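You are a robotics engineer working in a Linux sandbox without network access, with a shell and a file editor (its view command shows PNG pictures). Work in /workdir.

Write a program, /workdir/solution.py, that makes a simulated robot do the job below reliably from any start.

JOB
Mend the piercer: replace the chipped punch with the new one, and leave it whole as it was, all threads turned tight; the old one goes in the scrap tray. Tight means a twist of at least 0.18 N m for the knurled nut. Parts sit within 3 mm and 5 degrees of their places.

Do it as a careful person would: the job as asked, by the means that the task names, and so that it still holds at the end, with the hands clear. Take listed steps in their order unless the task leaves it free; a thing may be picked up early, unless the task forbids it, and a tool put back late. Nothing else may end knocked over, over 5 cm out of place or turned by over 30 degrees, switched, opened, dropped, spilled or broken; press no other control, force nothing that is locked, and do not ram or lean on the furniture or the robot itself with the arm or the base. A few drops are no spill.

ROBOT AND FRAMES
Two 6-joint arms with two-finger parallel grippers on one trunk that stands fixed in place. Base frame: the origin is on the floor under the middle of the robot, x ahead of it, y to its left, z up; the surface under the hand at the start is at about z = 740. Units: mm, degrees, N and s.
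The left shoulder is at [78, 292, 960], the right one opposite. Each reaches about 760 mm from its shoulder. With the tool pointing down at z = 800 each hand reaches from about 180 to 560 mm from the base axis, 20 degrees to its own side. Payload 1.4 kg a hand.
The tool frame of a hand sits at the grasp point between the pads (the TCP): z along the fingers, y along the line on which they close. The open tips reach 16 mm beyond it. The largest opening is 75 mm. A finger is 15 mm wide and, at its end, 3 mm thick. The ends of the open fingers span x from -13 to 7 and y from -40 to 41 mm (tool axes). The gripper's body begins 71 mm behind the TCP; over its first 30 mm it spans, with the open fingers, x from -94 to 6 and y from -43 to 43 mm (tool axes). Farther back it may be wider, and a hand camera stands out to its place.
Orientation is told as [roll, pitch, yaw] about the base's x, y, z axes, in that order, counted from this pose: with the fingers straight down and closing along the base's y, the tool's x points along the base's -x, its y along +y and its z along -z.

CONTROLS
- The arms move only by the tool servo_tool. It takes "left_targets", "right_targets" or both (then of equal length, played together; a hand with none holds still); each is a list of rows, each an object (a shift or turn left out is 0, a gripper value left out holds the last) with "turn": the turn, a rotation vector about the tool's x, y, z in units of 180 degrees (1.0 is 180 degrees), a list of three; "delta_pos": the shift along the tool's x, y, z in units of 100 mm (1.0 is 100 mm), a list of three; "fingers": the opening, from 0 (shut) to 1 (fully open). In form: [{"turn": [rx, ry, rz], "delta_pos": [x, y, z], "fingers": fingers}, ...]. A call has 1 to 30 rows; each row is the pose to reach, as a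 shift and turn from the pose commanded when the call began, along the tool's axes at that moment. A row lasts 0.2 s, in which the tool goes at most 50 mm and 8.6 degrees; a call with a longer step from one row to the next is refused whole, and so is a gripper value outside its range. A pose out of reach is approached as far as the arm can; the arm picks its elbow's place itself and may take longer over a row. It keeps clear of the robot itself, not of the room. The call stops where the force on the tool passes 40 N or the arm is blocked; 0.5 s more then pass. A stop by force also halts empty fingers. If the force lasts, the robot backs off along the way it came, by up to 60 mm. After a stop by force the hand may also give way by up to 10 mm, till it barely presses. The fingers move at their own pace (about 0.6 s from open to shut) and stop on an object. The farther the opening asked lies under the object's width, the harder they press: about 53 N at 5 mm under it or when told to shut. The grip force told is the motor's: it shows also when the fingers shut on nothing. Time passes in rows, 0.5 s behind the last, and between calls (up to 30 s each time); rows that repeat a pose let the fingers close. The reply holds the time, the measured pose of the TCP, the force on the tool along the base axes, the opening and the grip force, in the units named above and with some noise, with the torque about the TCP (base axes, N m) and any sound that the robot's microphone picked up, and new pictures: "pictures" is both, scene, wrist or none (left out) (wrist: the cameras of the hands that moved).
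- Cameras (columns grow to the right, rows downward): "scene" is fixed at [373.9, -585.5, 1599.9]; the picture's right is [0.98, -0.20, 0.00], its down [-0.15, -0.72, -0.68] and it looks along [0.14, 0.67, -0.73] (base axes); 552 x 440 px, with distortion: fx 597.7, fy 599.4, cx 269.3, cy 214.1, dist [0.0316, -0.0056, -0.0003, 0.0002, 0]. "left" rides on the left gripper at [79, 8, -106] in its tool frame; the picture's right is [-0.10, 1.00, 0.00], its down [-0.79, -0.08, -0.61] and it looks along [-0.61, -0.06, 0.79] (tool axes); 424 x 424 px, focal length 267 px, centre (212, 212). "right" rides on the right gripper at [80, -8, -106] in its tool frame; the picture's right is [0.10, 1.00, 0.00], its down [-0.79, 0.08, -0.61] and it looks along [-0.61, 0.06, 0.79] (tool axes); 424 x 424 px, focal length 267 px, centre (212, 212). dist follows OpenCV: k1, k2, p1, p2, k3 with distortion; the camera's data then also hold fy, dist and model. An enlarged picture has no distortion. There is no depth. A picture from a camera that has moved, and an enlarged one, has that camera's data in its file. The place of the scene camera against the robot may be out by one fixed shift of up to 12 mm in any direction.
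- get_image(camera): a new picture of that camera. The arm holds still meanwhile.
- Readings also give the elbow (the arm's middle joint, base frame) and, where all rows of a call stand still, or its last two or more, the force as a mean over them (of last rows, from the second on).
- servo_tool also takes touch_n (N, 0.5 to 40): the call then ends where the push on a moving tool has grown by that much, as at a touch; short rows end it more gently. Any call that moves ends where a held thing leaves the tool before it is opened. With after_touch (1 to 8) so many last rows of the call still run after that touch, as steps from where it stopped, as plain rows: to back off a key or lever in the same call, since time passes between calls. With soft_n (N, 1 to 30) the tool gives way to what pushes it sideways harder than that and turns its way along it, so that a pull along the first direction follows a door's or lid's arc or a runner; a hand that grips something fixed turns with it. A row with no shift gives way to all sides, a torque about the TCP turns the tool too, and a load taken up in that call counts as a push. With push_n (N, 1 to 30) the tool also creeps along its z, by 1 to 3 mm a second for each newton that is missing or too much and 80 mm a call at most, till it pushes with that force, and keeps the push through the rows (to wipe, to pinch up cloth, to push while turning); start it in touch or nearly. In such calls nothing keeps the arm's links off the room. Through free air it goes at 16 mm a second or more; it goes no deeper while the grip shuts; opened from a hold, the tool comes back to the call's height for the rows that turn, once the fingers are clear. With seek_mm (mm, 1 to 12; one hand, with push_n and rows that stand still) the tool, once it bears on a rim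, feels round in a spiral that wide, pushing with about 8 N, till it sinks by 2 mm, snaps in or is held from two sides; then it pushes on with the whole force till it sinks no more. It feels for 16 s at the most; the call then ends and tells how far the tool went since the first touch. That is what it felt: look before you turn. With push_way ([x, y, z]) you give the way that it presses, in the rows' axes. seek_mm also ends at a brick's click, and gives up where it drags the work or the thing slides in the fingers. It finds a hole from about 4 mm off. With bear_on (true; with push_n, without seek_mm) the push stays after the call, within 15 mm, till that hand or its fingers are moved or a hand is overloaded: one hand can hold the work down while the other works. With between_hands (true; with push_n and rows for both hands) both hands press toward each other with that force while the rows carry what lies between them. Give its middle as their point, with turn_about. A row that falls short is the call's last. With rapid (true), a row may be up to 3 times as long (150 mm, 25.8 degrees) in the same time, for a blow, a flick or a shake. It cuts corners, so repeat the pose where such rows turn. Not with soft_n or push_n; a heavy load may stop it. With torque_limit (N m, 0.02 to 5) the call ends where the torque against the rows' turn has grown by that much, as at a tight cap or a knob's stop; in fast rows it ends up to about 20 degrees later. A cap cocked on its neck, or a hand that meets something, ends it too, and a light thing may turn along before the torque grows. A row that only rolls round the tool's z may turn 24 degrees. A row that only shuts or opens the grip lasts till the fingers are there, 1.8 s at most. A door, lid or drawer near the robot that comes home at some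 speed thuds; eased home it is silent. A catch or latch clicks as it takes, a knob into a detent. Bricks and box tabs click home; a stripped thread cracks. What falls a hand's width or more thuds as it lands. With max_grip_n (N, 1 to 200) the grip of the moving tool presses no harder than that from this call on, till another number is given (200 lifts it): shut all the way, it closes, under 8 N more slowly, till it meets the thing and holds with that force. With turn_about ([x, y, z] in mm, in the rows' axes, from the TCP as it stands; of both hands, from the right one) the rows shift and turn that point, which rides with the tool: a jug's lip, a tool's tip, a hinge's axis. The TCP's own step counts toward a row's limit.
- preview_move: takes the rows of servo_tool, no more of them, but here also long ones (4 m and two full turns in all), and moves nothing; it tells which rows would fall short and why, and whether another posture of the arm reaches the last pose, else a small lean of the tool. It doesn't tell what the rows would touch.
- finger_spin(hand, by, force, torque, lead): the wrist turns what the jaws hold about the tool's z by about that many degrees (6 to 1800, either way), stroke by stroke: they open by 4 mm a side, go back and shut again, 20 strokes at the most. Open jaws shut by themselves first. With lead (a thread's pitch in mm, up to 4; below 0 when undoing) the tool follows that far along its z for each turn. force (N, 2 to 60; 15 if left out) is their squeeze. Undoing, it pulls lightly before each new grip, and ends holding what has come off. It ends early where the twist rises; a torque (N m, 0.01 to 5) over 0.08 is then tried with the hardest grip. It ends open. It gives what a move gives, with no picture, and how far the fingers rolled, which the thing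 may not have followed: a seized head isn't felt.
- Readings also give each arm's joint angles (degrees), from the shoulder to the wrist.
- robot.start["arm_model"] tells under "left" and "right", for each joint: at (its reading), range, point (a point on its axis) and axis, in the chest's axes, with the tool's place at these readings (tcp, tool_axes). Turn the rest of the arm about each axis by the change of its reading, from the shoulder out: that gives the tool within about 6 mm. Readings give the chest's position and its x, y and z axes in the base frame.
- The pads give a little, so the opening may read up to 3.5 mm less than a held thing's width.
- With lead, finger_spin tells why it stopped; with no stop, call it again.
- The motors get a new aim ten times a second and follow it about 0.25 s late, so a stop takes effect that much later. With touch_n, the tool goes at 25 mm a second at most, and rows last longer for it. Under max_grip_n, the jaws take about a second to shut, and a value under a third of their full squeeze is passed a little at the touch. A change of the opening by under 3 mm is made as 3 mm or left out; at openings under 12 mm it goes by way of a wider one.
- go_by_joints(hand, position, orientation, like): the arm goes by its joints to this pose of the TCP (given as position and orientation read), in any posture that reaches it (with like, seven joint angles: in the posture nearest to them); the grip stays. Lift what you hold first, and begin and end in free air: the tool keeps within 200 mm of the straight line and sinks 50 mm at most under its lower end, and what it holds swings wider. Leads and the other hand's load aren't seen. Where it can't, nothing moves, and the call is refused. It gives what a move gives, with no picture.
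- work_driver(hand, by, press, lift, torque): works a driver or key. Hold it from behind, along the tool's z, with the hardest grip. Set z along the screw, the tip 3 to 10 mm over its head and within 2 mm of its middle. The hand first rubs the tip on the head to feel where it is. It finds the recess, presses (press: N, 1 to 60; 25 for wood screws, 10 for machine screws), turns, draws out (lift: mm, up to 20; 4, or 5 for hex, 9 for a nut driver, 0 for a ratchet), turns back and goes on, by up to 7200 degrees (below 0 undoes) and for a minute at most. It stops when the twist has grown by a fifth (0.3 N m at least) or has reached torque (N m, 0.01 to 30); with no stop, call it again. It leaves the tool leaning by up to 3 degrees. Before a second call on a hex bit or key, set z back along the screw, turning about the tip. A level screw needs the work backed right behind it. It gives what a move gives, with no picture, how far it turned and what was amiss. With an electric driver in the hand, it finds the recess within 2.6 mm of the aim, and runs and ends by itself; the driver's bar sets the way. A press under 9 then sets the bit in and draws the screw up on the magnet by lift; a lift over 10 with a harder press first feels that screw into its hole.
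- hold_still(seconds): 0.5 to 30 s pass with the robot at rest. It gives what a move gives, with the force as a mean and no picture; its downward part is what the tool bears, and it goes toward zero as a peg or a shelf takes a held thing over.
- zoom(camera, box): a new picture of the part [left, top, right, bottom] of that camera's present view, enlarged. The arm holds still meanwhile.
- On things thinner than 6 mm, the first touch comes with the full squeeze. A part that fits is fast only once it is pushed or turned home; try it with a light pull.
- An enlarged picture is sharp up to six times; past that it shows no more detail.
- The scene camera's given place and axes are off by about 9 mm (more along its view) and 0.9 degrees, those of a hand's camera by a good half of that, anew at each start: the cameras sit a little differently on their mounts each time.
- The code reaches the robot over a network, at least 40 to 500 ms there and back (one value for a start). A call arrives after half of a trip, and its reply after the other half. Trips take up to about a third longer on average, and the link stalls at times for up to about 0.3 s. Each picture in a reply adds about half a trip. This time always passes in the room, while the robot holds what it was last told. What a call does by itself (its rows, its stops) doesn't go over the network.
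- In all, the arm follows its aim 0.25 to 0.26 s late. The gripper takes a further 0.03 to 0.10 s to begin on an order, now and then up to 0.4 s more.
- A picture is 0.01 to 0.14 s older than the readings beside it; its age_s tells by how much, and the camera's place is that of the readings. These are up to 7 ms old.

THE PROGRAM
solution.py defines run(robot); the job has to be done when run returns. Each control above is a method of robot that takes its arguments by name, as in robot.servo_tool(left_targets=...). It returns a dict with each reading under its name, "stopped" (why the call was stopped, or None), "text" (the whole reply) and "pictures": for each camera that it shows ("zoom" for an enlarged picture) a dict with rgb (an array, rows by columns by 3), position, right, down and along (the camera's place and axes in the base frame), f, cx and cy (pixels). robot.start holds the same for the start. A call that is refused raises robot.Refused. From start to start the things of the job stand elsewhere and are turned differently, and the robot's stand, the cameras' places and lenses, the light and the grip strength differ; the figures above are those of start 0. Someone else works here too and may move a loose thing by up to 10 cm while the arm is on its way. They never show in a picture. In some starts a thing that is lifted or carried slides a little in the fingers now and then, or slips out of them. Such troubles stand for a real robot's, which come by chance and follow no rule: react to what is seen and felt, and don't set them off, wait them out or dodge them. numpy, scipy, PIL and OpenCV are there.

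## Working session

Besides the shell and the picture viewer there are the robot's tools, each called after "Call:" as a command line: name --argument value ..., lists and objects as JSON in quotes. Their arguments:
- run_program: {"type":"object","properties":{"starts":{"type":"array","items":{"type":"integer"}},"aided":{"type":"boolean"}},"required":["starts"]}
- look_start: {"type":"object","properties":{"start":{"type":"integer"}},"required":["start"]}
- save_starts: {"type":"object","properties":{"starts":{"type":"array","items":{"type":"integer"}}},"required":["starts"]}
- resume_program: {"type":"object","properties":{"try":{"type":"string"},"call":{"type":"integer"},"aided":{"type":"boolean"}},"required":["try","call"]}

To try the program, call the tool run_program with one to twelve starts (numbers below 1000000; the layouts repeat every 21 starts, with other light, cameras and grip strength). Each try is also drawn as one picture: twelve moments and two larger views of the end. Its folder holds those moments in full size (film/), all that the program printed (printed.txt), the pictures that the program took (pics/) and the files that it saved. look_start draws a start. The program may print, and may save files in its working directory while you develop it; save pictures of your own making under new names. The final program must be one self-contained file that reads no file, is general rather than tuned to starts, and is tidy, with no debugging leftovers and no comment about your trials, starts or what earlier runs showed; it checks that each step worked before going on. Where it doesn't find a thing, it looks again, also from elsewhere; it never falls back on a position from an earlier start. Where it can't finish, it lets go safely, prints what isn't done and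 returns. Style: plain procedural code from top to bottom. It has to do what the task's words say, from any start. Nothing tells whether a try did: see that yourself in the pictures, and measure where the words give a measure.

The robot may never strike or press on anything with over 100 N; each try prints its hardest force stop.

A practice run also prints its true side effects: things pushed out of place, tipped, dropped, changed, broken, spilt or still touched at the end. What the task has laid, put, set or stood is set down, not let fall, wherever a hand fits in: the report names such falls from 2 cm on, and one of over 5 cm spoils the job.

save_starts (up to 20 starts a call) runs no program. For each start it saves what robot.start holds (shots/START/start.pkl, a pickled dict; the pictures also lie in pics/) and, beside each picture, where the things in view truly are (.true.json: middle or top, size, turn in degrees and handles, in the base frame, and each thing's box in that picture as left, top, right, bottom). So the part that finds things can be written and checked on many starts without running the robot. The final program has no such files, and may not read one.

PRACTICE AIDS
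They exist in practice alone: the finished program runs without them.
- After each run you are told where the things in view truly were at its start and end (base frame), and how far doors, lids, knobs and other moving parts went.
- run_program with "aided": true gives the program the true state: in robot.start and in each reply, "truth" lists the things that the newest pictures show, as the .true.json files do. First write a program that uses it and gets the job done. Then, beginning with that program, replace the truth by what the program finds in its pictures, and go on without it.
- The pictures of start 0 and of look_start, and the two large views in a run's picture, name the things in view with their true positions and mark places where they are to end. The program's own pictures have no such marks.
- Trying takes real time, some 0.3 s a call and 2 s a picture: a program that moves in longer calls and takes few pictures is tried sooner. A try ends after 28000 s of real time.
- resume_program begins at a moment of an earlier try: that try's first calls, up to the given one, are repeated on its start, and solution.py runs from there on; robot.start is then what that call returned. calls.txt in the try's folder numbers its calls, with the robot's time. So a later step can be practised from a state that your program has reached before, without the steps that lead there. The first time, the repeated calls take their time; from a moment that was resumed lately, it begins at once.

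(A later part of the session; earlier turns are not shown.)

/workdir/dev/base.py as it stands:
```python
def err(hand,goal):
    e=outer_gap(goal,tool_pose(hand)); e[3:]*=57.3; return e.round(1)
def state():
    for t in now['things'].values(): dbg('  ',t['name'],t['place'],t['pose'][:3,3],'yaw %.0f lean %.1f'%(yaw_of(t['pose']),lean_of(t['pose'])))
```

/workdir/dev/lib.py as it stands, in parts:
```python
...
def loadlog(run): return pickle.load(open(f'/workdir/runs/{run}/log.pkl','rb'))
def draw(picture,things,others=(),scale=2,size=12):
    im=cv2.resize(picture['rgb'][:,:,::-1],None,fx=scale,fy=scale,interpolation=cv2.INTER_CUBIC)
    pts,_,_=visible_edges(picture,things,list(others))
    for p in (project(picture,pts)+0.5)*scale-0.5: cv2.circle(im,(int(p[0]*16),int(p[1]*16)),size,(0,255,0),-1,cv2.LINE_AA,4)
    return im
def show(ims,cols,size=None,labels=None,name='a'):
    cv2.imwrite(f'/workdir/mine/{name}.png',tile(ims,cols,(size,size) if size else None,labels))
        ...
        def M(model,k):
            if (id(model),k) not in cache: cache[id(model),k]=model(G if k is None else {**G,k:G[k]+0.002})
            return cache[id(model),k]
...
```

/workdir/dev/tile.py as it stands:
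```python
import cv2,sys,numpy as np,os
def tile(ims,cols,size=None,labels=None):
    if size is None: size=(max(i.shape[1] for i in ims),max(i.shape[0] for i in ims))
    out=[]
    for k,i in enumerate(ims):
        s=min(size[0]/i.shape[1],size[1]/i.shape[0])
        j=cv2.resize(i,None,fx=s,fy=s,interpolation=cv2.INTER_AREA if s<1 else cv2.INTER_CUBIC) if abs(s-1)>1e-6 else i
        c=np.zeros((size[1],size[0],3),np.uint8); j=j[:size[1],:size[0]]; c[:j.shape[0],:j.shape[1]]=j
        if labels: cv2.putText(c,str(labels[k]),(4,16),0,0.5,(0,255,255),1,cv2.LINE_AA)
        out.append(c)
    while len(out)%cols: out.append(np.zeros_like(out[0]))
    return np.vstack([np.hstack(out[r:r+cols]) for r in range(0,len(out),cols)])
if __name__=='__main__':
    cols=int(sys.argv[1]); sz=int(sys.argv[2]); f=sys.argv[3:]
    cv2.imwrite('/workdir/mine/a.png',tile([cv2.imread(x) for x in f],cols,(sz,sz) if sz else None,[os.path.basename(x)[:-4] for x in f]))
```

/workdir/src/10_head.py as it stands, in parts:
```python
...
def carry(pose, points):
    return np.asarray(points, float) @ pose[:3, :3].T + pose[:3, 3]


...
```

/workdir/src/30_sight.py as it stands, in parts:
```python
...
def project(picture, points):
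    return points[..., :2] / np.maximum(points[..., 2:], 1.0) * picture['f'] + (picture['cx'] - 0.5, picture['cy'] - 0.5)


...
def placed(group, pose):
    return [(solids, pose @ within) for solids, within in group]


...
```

Call:
run_program --starts '[0,11,19]'

```text
start 0: the program ran to its end; ended at 74 s after 38 calls; force stops 0; side effects: none; picture: runs/017_start0/film.png
truly, at the start (base frame, mm): thin punch middle [501.0, 106.0, 792.0], turned -90.0 degrees; thin punch middle [501.0, 34.0, 792.0], turned -90.0 degrees; new punch middle [608.0, -174.0, 780.0], turned -130.0 degrees; retainer plate middle [501.0, 70.0, 777.0], turned -90.0 degrees; knurled nut middle [501.0, 154.0, 790.0], turned -90.0 degrees; knurled nut middle [501.0, -14.0, 790.0], turned -90.0 degrees; chipped punch middle [501.0, 70.0, 792.0], turned -90.0 degrees; scrap tray top [531.0, 275.0, 756.0], turned 90.0 degrees; repair board middle [481.0, 70.0, 746.0], turned -90.0 degrees; punch holder middle [501.0, 70.0, 775.0], turned -90.0 degrees; scrap tray middle [531.0, 275.0, 764.0], turned -90.0 degrees; punch stand middle [541.0, -130.0, 758.0], turned -90.0 degrees
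truly, at the end (base frame, mm): thin punch middle [501.0, 106.0, 792.0], turned -90.0 degrees; thin punch middle [501.0, 34.0, 792.0], turned -90.0 degrees; new punch middle [608.0, -174.0, 780.0], turned -130.0 degrees; retainer plate middle [501.0, 70.0, 777.0], turned -90.0 degrees; knurled nut middle [501.0, -14.0, 790.0], turned -90.0 degrees; chipped punch middle [501.0, 70.0, 792.0], turned -90.0 degrees; punch stand middle [541.0, -130.0, 758.0], turned -90.0 degrees; punch holder middle [501.0, 70.0, 775.0], turned -90.0 degrees; repair board middle [481.0, 70.0, 746.0], turned -90.0 degrees; scrap tray middle [531.0, 275.0, 764.0], turned -90.0 degrees; blue work shirt middle [838.0, -337.0, 788.0], its own corners (two of the hem, then the upper outer ends) [[744.0, -346.0, 748.0], [848.0, -318.0, 746.0], [757.0, -466.0, 756.0], [769.0, -278.0, 745.0]], the middle of its top edge [948.0, -370.0, 748.0], 12% lying open; laundry basket middle [846.0, -360.0, 785.0], turned -90.0 degrees
Traceback (most recent call last):
  File "solution.py", line 1088, in run
    try: body(_Spy(robot))
         ~~~~^^^^^^^^^^^^^
  File "solution.py", line 1100, in body
    get_ready(robot); state(); snapshot('ready')
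    ~~~~~~~~~^^^^^^^
  File "solution.py", line 1048, in get_ready
    locate(now['things'][name])
    ~~~~~~^^^^^^^^^^^^^^^^^^^^^
  File "solution.py", line 801, in locate
    raise Stuck('the %s is not to be found' % thing['name'])
<run_path>.Stuck: the new punch is not to be found

start 11: the program ran to its end; ended at 71 s after 35 calls; force stops 0; side effects: none; picture: runs/017_start11/film.png
truly, at the start (base frame, mm): thin punch middle [501.0, 106.0, 792.0], turned -90.0 degrees; thin punch middle [501.0, 34.0, 792.0], turned -90.0 degrees; new punch middle [557.0, -96.0, 780.0], turned 16.0 degrees; retainer plate middle [501.0, 70.0, 777.0], turned -90.0 degrees; knurled nut middle [501.0, 154.0, 790.0], turned -90.0 degrees; knurled nut middle [501.0, -14.0, 790.0], turned -90.0 degrees; chipped punch middle [501.0, 70.0, 792.0], turned -90.0 degrees; scrap tray top [529.0, 246.0, 756.0], turned -82.0 degrees; scrap tray middle [529.0, 246.0, 764.0], turned 98.0 degrees; punch holder middle [501.0, 70.0, 775.0], turned -90.0 degrees; repair board middle [481.0, 70.0, 746.0], turned -90.0 degrees; punch stand middle [541.0, -131.0, 758.0], turned -91.0 degrees
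truly, at the end (base frame, mm): thin punch middle [501.0, 106.0, 792.0], turned -90.0 degrees; thin punch middle [501.0, 34.0, 792.0], turned -90.0 degrees; new punch middle [557.0, -96.0, 780.0], turned 16.0 degrees; retainer plate middle [501.0, 70.0, 777.0], turned -90.0 degrees; knurled nut middle [501.0, 154.0, 790.0], turned -90.0 degrees; knurled nut middle [501.0, -14.0, 790.0], turned -90.0 degrees; chipped punch middle [501.0, 70.0, 792.0], turned -90.0 degrees; scrap tray top [529.0, 246.0, 756.0], turned -82.0 degrees; punch stand middle [541.0, -131.0, 758.0], turned -91.0 degrees; punch holder middle [501.0, 70.0, 775.0], turned -90.0 degrees; repair board middle [481.0, 70.0, 746.0], turned -90.0 degrees; repair leaflet middle [800.0, 118.0, 873.0], turned -97.0 degrees; scrap tray middle [529.0, 246.0, 764.0], turned 98.0 degrees; folded work shirt middle [490.0, 596.0, 769.0], turned -89.0 degrees; blue work shirt middle [838.0, -337.0, 788.0], its own corners (two of the hem, then the upper outer ends) [[744.0, -346.0, 748.0], [848.0, -318.0, 746.0], [757.0, -466.0, 756.0], [769.0, -278.0, 745.0]], the middle of its top edge [948.0, -370.0, 748.0], 12% lying open; laundry basket middle [846.0, -360.0, 785.0], turned -90.0 degrees
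Traceback (most recent call last):
  File "solution.py", line 1088, in run
    try: body(_Spy(robot))
         ~~~~^^^^^^^^^^^^^
  File "solution.py", line 1103, in body
    bring(new,free_spot(new,-100,-180)); state()
    ~~~~~^^^^^^^^^^^^^^^^^^^^^^^^^^^^^^
  File "solution.py", line 917, in bring
    raise Stuck('take')
<run_path>.Stuck: take

start 19: the program ran to its end; ended at 68 s after 44 calls; force stops 0; side effects: none; picture: runs/017_start19/film.png
truly, at the start (base frame, mm): thin punch middle [551.0, 156.0, 792.0], turned -90.0 degrees; thin punch middle [551.0, 84.0, 792.0], turned -90.0 degrees; new punch middle [553.0, -67.0, 780.0], turned 47.0 degrees; retainer plate middle [551.0, 120.0, 777.0], turned -90.0 degrees; knurled nut middle [551.0, 204.0, 790.0], turned -90.0 degrees; knurled nut middle [551.0, 36.0, 790.0], turned -90.0 degrees; chipped punch middle [551.0, 120.0, 792.0], turned -90.0 degrees; scrap tray top [581.0, 325.0, 756.0], turned 90.0 degrees; repair board middle [531.0, 120.0, 746.0], turned -90.0 degrees; punch holder middle [551.0, 120.0, 775.0], turned -90.0 degrees; punch stand middle [591.0, -80.0, 758.0], turned -90.0 degrees; scrap tray middle [581.0, 325.0, 764.0], turned -90.0 degrees
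truly, at the end (base frame, mm): thin punch middle [551.0, 156.0, 792.0], turned -90.0 degrees; thin punch middle [551.0, 84.0, 792.0], turned -90.0 degrees; new punch middle [553.0, -67.0, 780.0], turned 47.0 degrees; retainer plate middle [551.0, 120.0, 777.0], turned -90.0 degrees; knurled nut middle [551.0, 204.0, 790.0], turned -90.0 degrees; knurled nut middle [551.0, 36.0, 790.0], turned -90.0 degrees; chipped punch middle [551.0, 120.0, 792.0], turned -90.0 degrees; scrap tray top [581.0, 325.0, 756.0], turned 90.0 degrees; punch stand middle [591.0, -80.0, 758.0], turned -90.0 degrees; punch holder middle [551.0, 120.0, 775.0], turned -90.0 degrees; repair board middle [531.0, 120.0, 746.0], turned -90.0 degrees; scrap tray middle [581.0, 325.0, 764.0], turned -90.0 degrees; folded work shirt middle [539.0, 646.0, 769.0], turned -89.0 degrees; folded work shirt middle [556.0, 651.0, 749.0], turned -91.0 degrees
Traceback (most recent call last):
  File "solution.py", line 1088, in run
    try: body(_Spy(robot))
         ~~~~^^^^^^^^^^^^^
  File "solution.py", line 1103, in body
    bring(new,free_spot(new,-100,-180)); state()
    ~~~~~^^^^^^^^^^^^^^^^^^^^^^^^^^^^^^
  File "solution.py", line 917, in bring
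    raise Stuck('take')
<run_path>.Stuck: take
```

```bash
cd /workdir; for s in 0 11 19; do echo; grep -v "TEXT \['taken\|other sc" runs/017_start$s/log.txt ; done
```

```text
[7 t12 w12]   fit#3 HOLDER sc 0.86 n 709 [ 3.1  1.2 -1.4 -0.2 -2.  -0.5]
[8 t12 w15] TEXT ['right hand out of reach, approached as far as the arm can: row 3 (row 3: joint 4 at its end (1 is at the shoulder); short by 7.0 mm and 1.0 degrees)']
[9 t17 w16] TEXT ['right hand out of reach, approached as far as the arm can: row 1 (row 1: joint 4 at its end (1 is at the shoulder); short by 11.0 mm and 7.0 degrees)']
[11 t20 w18]   fit#4 HOLDER sc 0.87 n 1055 [ 2.   3.3  1.4 -0.   0.2 -0.1]
[11 t20 w19]   fit#5 TRAY sc 0.35 n 100 [ -8.4 -16.7  -0.7  -0.    0.1 -20.7]
[11 t20 w19]   fit#6 TRAY sc 0.72 n 92 [-19.1   0.6  -1.3   0.1   0.   16.2]
[11 t20 w19]   fit#7 TRAY sc 0.23 n 92 [-18.8  20.7  -0.1  -0.   -0.    2.3]
[11 t20 w19]   fit#8 TRAY sc 0.23 n 92 [10.6  6.8  0.6 -0.   0.1 -9.2]
[11 t20 w20]   fit#9 STAND sc 0.36 n 83 [-22.    6.7  -0.1   0.1  -0.2 -15.7]
[11 t20 w20]   fit#10 STAND sc 0.41 n 73 [-33.4  -2.8  -0.7  -0.   -0.   14. ]
[11 t20 w20]   fit#11 STAND sc 0.32 n 35 [5.2 0.4 0.1 0.  0.  1.8]
[11 t20 w20]   fit#12 STAND sc 0.10 n 75 [-16.7   3.1   0.1   0.   -0.    5.4]
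[12 t20 w22] TEXT ['right hand out of reach, approached as far as the arm can: row 1 (row 1: joint 4 at its end (1 is at the shoulder); short by 9.0 mm and 8.0 degrees)']
[14 t26 w25]   fit#13 HOLDER sc 0.88 n 1044 [ 1.3  0.1  0.6  0.1 -0.2 -0.1]
[14 t26 w26]   fit#14 TRAY sc 0.32 n 92 [ -4.5 -19.4  -1.    0.    0.2 -19.6]
[14 t26 w26]   fit#15 TRAY sc 0.73 n 87 [-18.   -0.4  -1.3   0.2   0.1   4.3]
[14 t26 w26]   fit#16 TRAY sc 0.21 n 77 [-16.9  24.    0.3  -0.1   0.1  -0.1]
[14 t26 w26]   fit#17 TRAY sc 0.09 n 76 [ -9.9 -12.9  -0.9  -0.1  -0.    6.3]
[14 t26 w26]   fit#18 STAND sc 0.33 n 90 [-22.5   6.   -0.1   0.1  -0.2 -12.6]
[14 t26 w26]   fit#19 STAND sc 0.30 n 67 [-30.7   1.   -0.7   0.1  -0.1   9.4]
[14 t26 w27]   fit#20 STAND sc 0.28 n 103 [  5.1  -0.3  -1.    0.    0.3 -13. ]
[14 t26 w27]   fit#21 STAND sc 0.11 n 102 [ 3.3 10.1  0.4  0.   0.   0.7]
[15 t26 w29] TEXT ['right hand out of reach, approached as far as the arm can: row 1 (row 1: joint 4 at its end (1 is at the shoulder); short by 22.0 mm and 7.0 degrees)']
[16 t31 w30] TEXT ['right hand out of reach, approached as far as the arm can: row 1 (row 1: joint 4 at its end (1 is at the shoulder); short by 9.0 mm and 7.0 degrees)']
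[17 t32 w31] TEXT ['right hand out of reach, approached as far as the arm can: row 1 (row 1: joint 4 at its end (1 is at the shoulder); short by 13.0 mm and 8.0 degrees)']
[19 t34 w33]   fit#22 HOLDER sc 0.88 n 1000 [ 0.  -0.2 -0.3 -0.2 -0.  -0. ]
[19 t34 w34]   fit#23 TRAY sc 0.29 n 63 [  0.4   1.8  -0.2  -0.1  -0.  -10.3]
[19 t34 w34]   fit#24 TRAY sc 0.72 n 81 [-17.8  -0.2  -1.3   0.1   0.1   4. ]
[19 t34 w34]   fit#25 TRAY sc 0.31 n 59 [-10.7  21.9   0.4  -0.1   0.1   2.8]
[19 t34 w34]   fit#26 TRAY sc 0.22 n 84 [ 7.7  6.2  0.4 -0.1  0.1 -8.5]
[19 t34 w35]   fit#27 STAND sc 0.40 n 65 [-19.   16.6   0.1   0.   -0.1 -16.5]
[19 t34 w35]   fit#28 STAND sc 0.32 n 84 [ 9.6 -4.8 -0.8  0.   0.3  0.2]
[19 t34 w35]   fit#29 STAND sc 0.17 n 83 [-13.7  -0.6  -0.   -0.   -0.   -0.4]
[19 t34 w35]   fit#30 STAND sc 0.12 n 100 [ 5.1  9.9  0.4  0.   0.  12.4]
[20 t34 w37] TEXT ['right hand out of reach, approached as far as the arm can: row 1 (row 1: joint 4 at its end (1 is at the shoulder); short by 12.0 mm and 7.0 degrees)']
[22 t41 w40]   fit#31 HOLDER sc 0.88 n 996 [ 0.2 -0.1 -0.5 -0.1 -0.   0. ]
[22 t41 w40]   fit#32 TRAY sc 0.33 n 59 [ 2.3 12.4  0.5 -0.   0.  -7.3]
[22 t41 w40]   fit#33 TRAY sc 0.73 n 79 [-17.7  -0.2  -1.3   0.2   0.    4.2]
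[22 t41 w41]   fit#34 TRAY sc 0.34 n 56 [-13.8  22.2   0.6  -0.1   0.    6.9]
[22 t41 w41]   fit#35 TRAY sc 0.27 n 47 [ 0.9 16.5 -0.4 -0.1 -0.   0.3]
[22 t41 w41]   fit#36 STAND sc 0.18 n 99 [-3.7  4.3  0.1 -0.  -0.   8.8]
[22 t41 w41]   fit#37 STAND sc 0.23 n 90 [-18.   14.3  -0.6   0.    0.   -8.6]
[22 t41 w41]   fit#38 STAND sc 0.35 n 84 [ 9.9 -4.8 -0.7 -0.   0.3 -1. ]
[22 t41 w41]   fit#39 STAND sc 0.10 n 100 [ 6.   9.7  0.3 -0.   0.  12.2]
[23 t41 w44] TEXT ['right hand out of reach, approached as far as the arm can: row 2 (row 2: joint 4 at its end (1 is at the shoulder); short by 11.0 mm and 0.0 degrees)']
[24 t46 w46] TEXT ['left hand out of reach, approached as far as the arm can: row 9 (row 9: joint 4 at its end (1 is at the shoulder); short by 21.0 mm and 0.0 degrees)']
[25 t48 w47] TEXT ['left hand out of reach, approached as far as the arm can: row 1 (row 1: joint 4 at its end (1 is at the shoulder); short by 9.0 mm and 8.0 degrees)']
[26 t50 w47] TEXT ['left hand out of reach, approached as far as the arm can: row 1 (row 1: joint 4 at its end (1 is at the shoulder); short by 13.0 mm and 8.0 degrees)']
[28 t52 w50]   fit#40 HOLDER sc 0.39 n 1044 [-3.6 24.9 -3.5 -0.8  0.4 -1.1]
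[28 t52 w51]   fit#41 TRAY sc 0.66 n 278 [ -7.1  12.1 -11.1   0.9   0.8  10. ]
[28 t52 w51]   fit#42 TRAY sc 0.22 n 250 [14.4 -1.8 -0.4 -0.1 -0.1  4.5]
[28 t52 w51]   fit#43 TRAY sc 0.09 n 254 [  6.4 -19.4  -0.7   0.    0.  -11.8]
[28 t52 w51]   fit#44 TRAY sc 0.12 n 143 [ 10.2  15.4   0.5  -0.    0.1 -11.6]
[28 t52 w52]   fit#45 STAND sc 0.32 n 118 [ 4.7  6.8  1.  -0.  -0.2  3.3]
[28 t52 w52]   fit#46 STAND sc 0.33 n 124 [ 5.1  7.7  0.  -0.   0.1  2.2]
[28 t52 w52]   fit#47 STAND sc 0.24 n 109 [ 7.9  9.5  0.9  0.  -0.   8.4]
[28 t52 w52]   fit#48 STAND sc 0.26 n 108 [ -0.8  -3.8   0.2   0.1  -0.1 -15.2]
[28 t52 w52]   fit#49 NEW_PUNCH sc 0.32 n 157 [-5.8  1.9  0.3  0.2  0.2  0. ]
[28 t52 w52]   fit#50 NEW_PUNCH sc 0.20 n 157 [-3.2  4.2  0.2 -0.2  0.1  0. ]
[28 t52 w52]   fit#51 NEW_PUNCH sc 0.24 n 161 [-10.3   5.8   0.3   0.3   0.    0. ]
[28 t52 w52]   fit#52 NEW_PUNCH sc 0.28 n 99 [ 2.7  2.9 -0.  -0.2 -0.1 -0. ]
[31 t63 w58]   fit#53 HOLDER sc 0.00 n 0 [0. 0. 0. 0. 0. 0.]
[32 t63 w61] TEXT ['left hand out of reach, approached as far as the arm can: row 1 (row 1: joint 3 at its end (1 is at the shoulder); short by 7.0 mm and 4.0 degrees)']
[34 t67 w62]   fit#54 HOLDER sc 0.00 n 0 [0. 0. 0. 0. 0. 0.]
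[35 t67 w65] TEXT ['left hand out of reach, approached as far as the arm can: row 1 (row 1: joint 3 at its end (1 is at the shoulder); short by 17.0 mm and 8.0 degrees)']
[38 t73 w67]   fit#55 HOLDER sc 0.00 n 0 [0. 0. 0. 0. 0. 0.]
Traceback (most recent call last):
  File "solution.py", line 1088, in run
    try: body(_Spy(robot))
         ~~~~^^^^^^^^^^^^^
  File "solution.py", line 1100, in body
    get_ready(robot); state(); snapshot('ready')
    ~~~~~~~~~^^^^^^^
  File "solution.py", line 1048, in get_ready
    locate(now['things'][name])
    ~~~~~~^^^^^^^^^^^^^^^^^^^^^
  File "solution.py", line 801, in locate
    raise Stuck('the %s is not to be found' % thing['name'])
<run_path>.Stuck: the new punch is not to be found

[7 t11 w12]   fit#3 HOLDER sc 0.85 n 650 [-2.  -1.3 14.   3.8 -2.8  1.3]
[8 t11 w14] TEXT ['right hand out of reach, approached as far as the arm can: row 5 (row 5: joint 4 at its end (1 is at the shoulder); short by 5.0 mm and 0.0 degrees)']
[10 t18 w16]   fit#4 HOLDER sc 0.89 n 839 [ 1.7  4.2  4.8  0.5  1.1 -0.1]
[10 t18 w17]   fit#5 TRAY sc 0.20 n 72 [-6.2  2.9  0.4 -0.1 -0.  -9.9]
[10 t18 w17]   fit#6 TRAY sc 0.11 n 106 [18.  -0.   1.4 -0.  -0.1  1.3]
[10 t18 w17]   fit#7 TRAY sc 0.63 n 37 [-10.2  23.9  -1.3   0.   -0.1   9.3]
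[10 t18 w17]   fit#8 TRAY sc 0.13 n 130 [ 8.8  4.6  0.2 -0.   0.1 -1.5]
[10 t18 w18]   fit#9 STAND sc 0.21 n 87 [-10.1   3.2   0.5   0.1  -0.1   4. ]
[10 t18 w18]   fit#10 STAND sc 0.23 n 108 [-6.  -5.4 -0.6 -0.1  0.1 21.7]
[10 t18 w18]   fit#11 STAND sc 0.23 n 108 [ 4.7  1.8  0.4  0.1  0.  -8.2]
[10 t18 w18]   fit#12 STAND sc 0.30 n 108 [  5.2 -10.2   1.4  -0.   -0.3  -1.3]
[10 t18 w19]   fit#13 NEW_PUNCH sc 0.57 n 163 [ 1.1 -1.6  0.2 -0.1  0.  -0. ]
[10 t18 w19]   fit#14 NEW_PUNCH sc 0.17 n 163 [ 6.7  1.2 -0.5  0.  -0.   0. ]
[10 t18 w19]   fit#15 NEW_PUNCH sc 0.20 n 166 [22.1 -4.5  0.5  0.1 -0.   0. ]
[10 t18 w19]   fit#16 NEW_PUNCH sc 0.31 n 167 [ 14.7 -11.    0.6   0.1  -0.1   0. ]
[16 t31 w30]   fit#20 HOLDER sc 0.80 n 945 [-2.5  0.8  6.2 -1.9 -3.   0.3]
[16 t31 w30]    tray board [ 34.53 184.96  -1.26] yaw 87 lean 0.1
[16 t31 w30]    stand None [   0. -200.    0.] yaw -0 lean 0.0
[16 t31 w30]    new punch board [  56.07 -166.59    0.19] yaw 0 lean 0.1
[16 t31 w30]    chipped punch holder [ 0.  0. 12.] yaw -0 lean 0.0
[16 t31 w30]    plate holder [ 0.  0. 20.] yaw -0 lean 0.0
[16 t31 w30]    right nut holder [  0. -84.  30.] yaw -0 lean 0.0
[16 t31 w30]    left nut holder [ 0. 84. 30.] yaw -0 lean 0.0
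[16 t31 w30] SNAP ready
[16 t31 w32] plan new punch 0.7956917014979971 right 14.999999999999996 30.000067369969884
[20 t45 w41]   fit#21 HOLDER sc 0.78 n 499 [-1.1  4.7  0.4  0.9 -0.2  0.2]
[20 t45 w41]   fit#22 NEW_PUNCH sc 0.62 n 163 [ 0.4  0.4  1.  -0.1 -0.4  0. ]
[23 t50 w45]   fit#23 HOLDER sc 0.69 n 450 [ 1.9 -1.8 -0.1  0.4 -0.2 -0.3]
[23 t50 w45]   fit#24 NEW_PUNCH sc 0.61 n 163 [-0.4 -0.3  0.7 -0.1 -0.2 -0. ]
[26 t56 w49]   fit#25 HOLDER sc 0.79 n 274 [-0.5  0.5  0.2  0.6 -0.2  0.3]
[26 t56 w49]   fit#26 NEW_PUNCH sc 0.57 n 165 [-1.  -0.1  0.6 -0.1 -0.2  0. ]
[29 t61 w52]   fit#27 HOLDER sc 0.76 n 258 [-0.7  0.5  1.2  0.5 -0.1  0.2]
[29 t61 w52]   fit#28 NEW_PUNCH sc 0.57 n 164 [-0.2 -0.1  0.2  0.1 -0.1 -0. ]
[32 t65 w55]   fit#29 HOLDER sc 0.79 n 300 [ 0.2  0.4  0.3  0.3 -0.1  0. ]
[32 t65 w55]   fit#30 NEW_PUNCH sc 0.57 n 165 [-0.2  0.   0.3  0.  -0.  -0. ]
Traceback (most recent call last):
  File "solution.py", line 1088, in run
    try: body(_Spy(robot))
         ~~~~^^^^^^^^^^^^^
  File "solution.py", line 1103, in body
    bring(new,free_spot(new,-100,-180)); state()
    ~~~~~^^^^^^^^^^^^^^^^^^^^^^^^^^^^^^
  File "solution.py", line 917, in bring
    raise Stuck('take')
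<run_path>.Stuck: take

[7 t12 w11]   fit#3 HOLDER sc 0.83 n 424 [-2.7  1.5  6.2  2.4 -0.4  1.5]
[8 t12 w13] TEXT ['right hand out of reach, approached as far as the arm can: row 3 (row 3: joint 4 at its end (1 is at the shoulder); short by 15.0 mm and 8.0 degrees)']
[9 t17 w14] TEXT ['right hand out of reach, approached as far as the arm can: row 1 (row 1: joint 4 at its end (1 is at the shoulder); short by 9.0 mm and 8.0 degrees)']
[10 t18 w15] TEXT ['right hand out of reach, approached as far as the arm can: row 1 (row 1: joint 4 at its end (1 is at the shoulder); short by 8.0 mm and 8.0 degrees)']
[12 t20 w17]   fit#4 HOLDER sc 0.85 n 592 [-0.3  1.8  2.9  0.9 -1.  -0.2]
[12 t20 w18]   fit#5 STAND sc 0.39 n 98 [ -1.3   2.2   0.3   0.1  -0.1 -19.8]
[12 t20 w18]   fit#6 STAND sc 0.26 n 117 [ -2.3  -8.    0.6   0.1  -0.2 -20.2]
[12 t20 w19]   fit#7 STAND sc 0.24 n 109 [ 4.3  6.5  0.3 -0.   0.  -3.1]
[12 t20 w19]   fit#8 STAND sc 0.21 n 110 [-0.6  4.6  0.  -0.   0.  -2.4]
[12 t20 w19]   fit#9 NEW_PUNCH sc 0.67 n 163 [ 2.1  1.3  0.6 -0.1  0.1  0. ]
[12 t20 w19]   fit#10 NEW_PUNCH sc 0.67 n 163 [-32.3  -8.5  -0.2  -0.1   0.   -0. ]
[12 t20 w20]   fit#11 NEW_PUNCH sc 0.02 n 152 [ 1.4  5.7 -0.  -0.  -0.1 -0. ]
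[12 t20 w20]   fit#12 NEW_PUNCH sc 0.10 n 147 [-15.5  -7.3   0.2  -0.    0.1   0. ]
[13 t20 w21] TEXT ['right hand out of reach, approached as far as the arm can: row 1 (row 1: joint 4 at its end (1 is at the shoulder); short by 14.0 mm and 8.0 degrees)']
[18 t30 w29]   fit#16 HOLDER sc 0.78 n 904 [ 7.3 -1.9 -8.4 -4.4  1.2 -3.6]
[19 t30 w32] TEXT ['left hand out of reach, approached as far as the arm can: row 10 (row 10: joint 4 at its end (1 is at the shoulder); short by 8.0 mm and 0.0 degrees)']
[21 t38 w34]   fit#17 HOLDER sc 0.82 n 855 [ 16.  -12.8   4.4  -1.    1.1  -0. ]
[21 t38 w35]   fit#18 TRAY sc 0.56 n 281 [-18.8  22.5   2.8  -0.1  -0.1  11.9]
[21 t38 w35]   fit#19 TRAY sc 0.29 n 291 [  9.  -13.7   0.2  -0.3  -0.4  -5.6]
[21 t38 w36]   fit#20 TRAY sc 0.07 n 243 [15.8 -3.3  1.1  0.  -0.1 -8.6]
[21 t38 w36]   fit#21 TRAY sc 0.10 n 201 [ 9.6 15.   0.9  0.1 -0.  -8.3]
[21 t38 w36]   fit#22 STAND sc 0.24 n 107 [  0.9   6.2   0.3  -0.    0.  -17. ]
[21 t38 w36]   fit#23 STAND sc 0.25 n 109 [ 2.6 -9.3  0.2 -0.   0.1  8.5]
[21 t38 w36]   fit#24 STAND sc 0.32 n 109 [ 0.5  7.1  0.1  0.  -0.1  3.4]
[21 t38 w37]   fit#25 STAND sc 0.20 n 108 [14.6 -2.6  0.6  0.   0.  -5.9]
[21 t38 w37]   fit#26 NEW_PUNCH sc 0.17 n 167 [ 1.8  8.1 -0.6 -0.3 -0.1  0. ]
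[21 t38 w37]   fit#27 NEW_PUNCH sc 0.19 n 166 [ 4.4  0.4 -0.2  0.1 -0.1  0. ]
[21 t38 w37]   fit#28 NEW_PUNCH sc 0.16 n 166 [  7.5 -11.2   1.5   0.    0.2   0. ]
[21 t38 w37]   fit#29 NEW_PUNCH sc 0.16 n 167 [ 6.4  3.9  0.1 -0.  -0.1  0. ]
[21 t38 w37]    tray board [ 29.04 206.32   2.78] yaw 90 lean 0.2
[21 t38 w37]    stand None [   0. -200.    0.] yaw -0 lean 0.0
[21 t38 w37]    new punch board [   2.08 -188.65    0.57] yaw 0 lean 0.1
[21 t38 w37]    chipped punch holder [ 0.  0. 12.] yaw -0 lean 0.0
[21 t38 w37]    plate holder [ 0.  0. 20.] yaw -0 lean 0.0
[21 t38 w37]    right nut holder [  0. -84.  30.] yaw -0 lean 0.0
[21 t38 w37]    left nut holder [ 0. 84. 30.] yaw -0 lean 0.0
[21 t38 w37] SNAP ready
[21 t38 w38] plan new punch 0.7974759968695918 right 14.999999999999996 30.000073994988753
[23 t46 w43] TEXT ['right hand out of reach, approached as far as the arm can: row 1 (row 1: joint 4 at its end (1 is at the shoulder); short by 34.0 mm and 2.0 degrees)']
[25 t48 w45]   fit#30 HOLDER sc 0.89 n 839 [-3.4  3.3  1.1 -0.  -0.2  0.3]
[25 t48 w46]   fit#31 NEW_PUNCH sc 0.66 n 163 [-0.8  0.2  0.5  0.   0.3 -0. ]
[26 t48 w47] TEXT ['right hand out of reach, approached as far as the arm can: row 1 (row 1: joint 4 at its end (1 is at the shoulder); short by 41.0 mm and 6.0 degrees)']
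[28 t52 w48]   fit#32 HOLDER sc 0.89 n 769 [ 0.7 -0.4  0.6 -0.1 -0.3 -0.1]
[28 t52 w48]   fit#33 NEW_PUNCH sc 0.66 n 163 [-0.1  0.1  0.4  0.   0.1 -0. ]
[29 t52 w49] TEXT ['right hand out of reach, approached as far as the arm can: row 1 (row 1: joint 4 at its end (1 is at the shoulder); short by 33.0 mm and 5.0 degrees)']
[32 t56 w51]   fit#34 HOLDER sc 0.89 n 767 [-0.6 -0.4  0.4 -0.1 -0.1 -0. ]
[32 t56 w51]   fit#35 NEW_PUNCH sc 0.65 n 163 [-0.1 -0.1  0.3 -0.1 -0.  -0. ]
[33 t56 w52] TEXT ['right hand out of reach, approached as far as the arm can: row 1 (row 1: joint 4 at its end (1 is at the shoulder); short by 43.0 mm and 5.0 degrees)']
[36 t60 w54]   fit#36 HOLDER sc 0.90 n 683 [ 0.6 -0.5 -0.  -0.1 -0.3 -0. ]
[36 t60 w54]   fit#37 NEW_PUNCH sc 0.65 n 163 [-0.2  0.1  0.3 -0.1  0.1 -0. ]
[37 t60 w55] TEXT ['right hand out of reach, approached as far as the arm can: row 1 (row 1: joint 4 at its end (1 is at the shoulder); short by 43.0 mm and 5.0 degrees)']
[40 t64 w57]   fit#38 HOLDER sc 0.89 n 691 [-0.3 -0.1  0.3 -0.1 -0.1 -0.1]
[40 t64 w57]   fit#39 NEW_PUNCH sc 0.66 n 163 [-0.2 -0.   0.3 -0.   0.  -0. ]
[41 t64 w58] TEXT ['right hand out of reach, approached as far as the arm can: row 1 (row 1: joint 4 at its end (1 is at the shoulder); short by 43.0 mm and 5.0 degrees)']
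Traceback (most recent call last):
  File "solution.py", line 1088, in run
    try: body(_Spy(robot))
         ~~~~^^^^^^^^^^^^^
  File "solution.py", line 1103, in body
    bring(new,free_spot(new,-100,-180)); state()
    ~~~~~^^^^^^^^^^^^^^^^^^^^^^^^^^^^^^
  File "solution.py", line 917, in bring
    raise Stuck('take')
<run_path>.Stuck: take
```

```bash
cd /workdir
cat > /tmp/t.py <<'EOF'
exec(open('/workdir/dev/lib.py').read())
L=loadlog('017_start11'); F=L['fits']; M=loadlog('017_start19')['fits']
def d(f,s=2): return draw(f['picture'],placed(f['group'],f['found']['pose']),f['others'],s,8)
def crop(f,r=70,s=4):
    c=project(f['picture'],carry(f['found']['pose'],(0,0,28)))*s; im=d(f,s); c=np.clip(c,r*s,424*s-r*s).astype(int); return im[c[1]-r*s:c[1]+r*s,c[0]-r*s:c[0]+r*s]
show([d(F[12]),crop(F[22]),crop(F[24],80),crop(F[30],100),d(M[5]),d(M[18])],3,600)
EOF
python3 /tmp/t.py
```

```text
(no output)
```

View /workdir/mine/a.png

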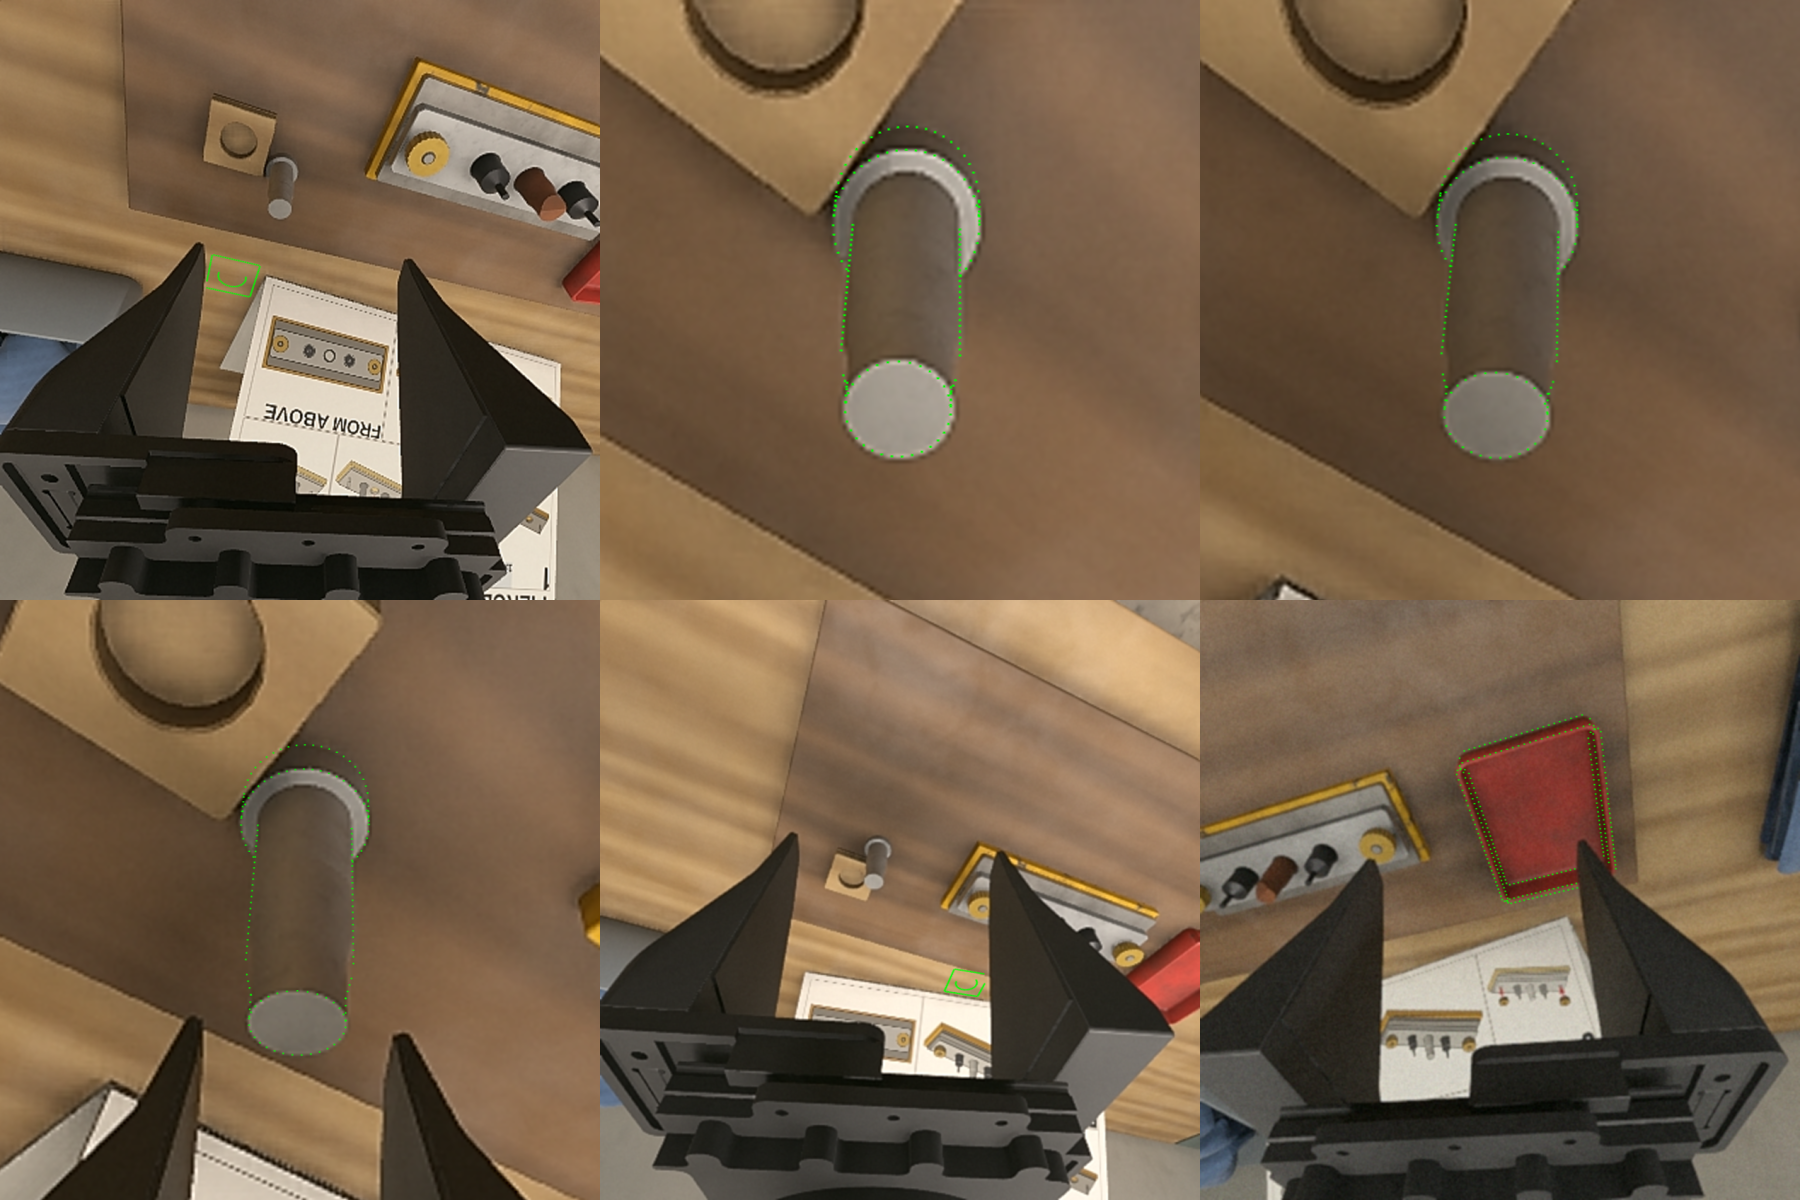

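```bash
cd /workdir && wc -l src/*.py dev/*.py && cat dev/mk.sh
```

```text
   94 src/10_head.py
   77 src/20_shapes.py
  181 src/30_sight.py
  178 src/40_arm.py
  148 src/50_look.py
   92 src/60_reach.py
  154 src/70_handle.py
   92 src/80_nuts.py
   32 src/90_run.py
   28 dev/ba.py
    4 dev/base.py
   20 dev/e1.py
   30 dev/e10.py
    6 dev/e11.py
   20 dev/e2.py
   18 dev/e3.py
   16 dev/e4.py
   21 dev/e5.py
   40 dev/e6.py
   21 dev/e7.py
   21 dev/e8.py
   40 dev/e9.py
   16 dev/g0.py
    1 dev/g0b.py
   11 dev/g1.py
   46 dev/harness.py
   21 dev/k0.py
   18 dev/kin.py
   46 dev/lib.py
   34 dev/lib0.py
   32 dev/m0.py
   23 dev/t1.py
   11 dev/t2.py
   39 dev/t3.py
   28 dev/t4.py
   16 dev/t5.py
   25 dev/t6.py
   18 dev/t7.py
   15 dev/tile.py
  222 dev/v0.py
 1955 total
#!/bin/bash
# mk.sh [experiment]: builds solution.py
cd /workdir; if [ -z "$1" ]; then cat src/*.py > solution.py; else cat src/*.py dev/harness.py dev/base.py dev/$1.py > solution.py; fi; python3 -m py_compile solution.py
```

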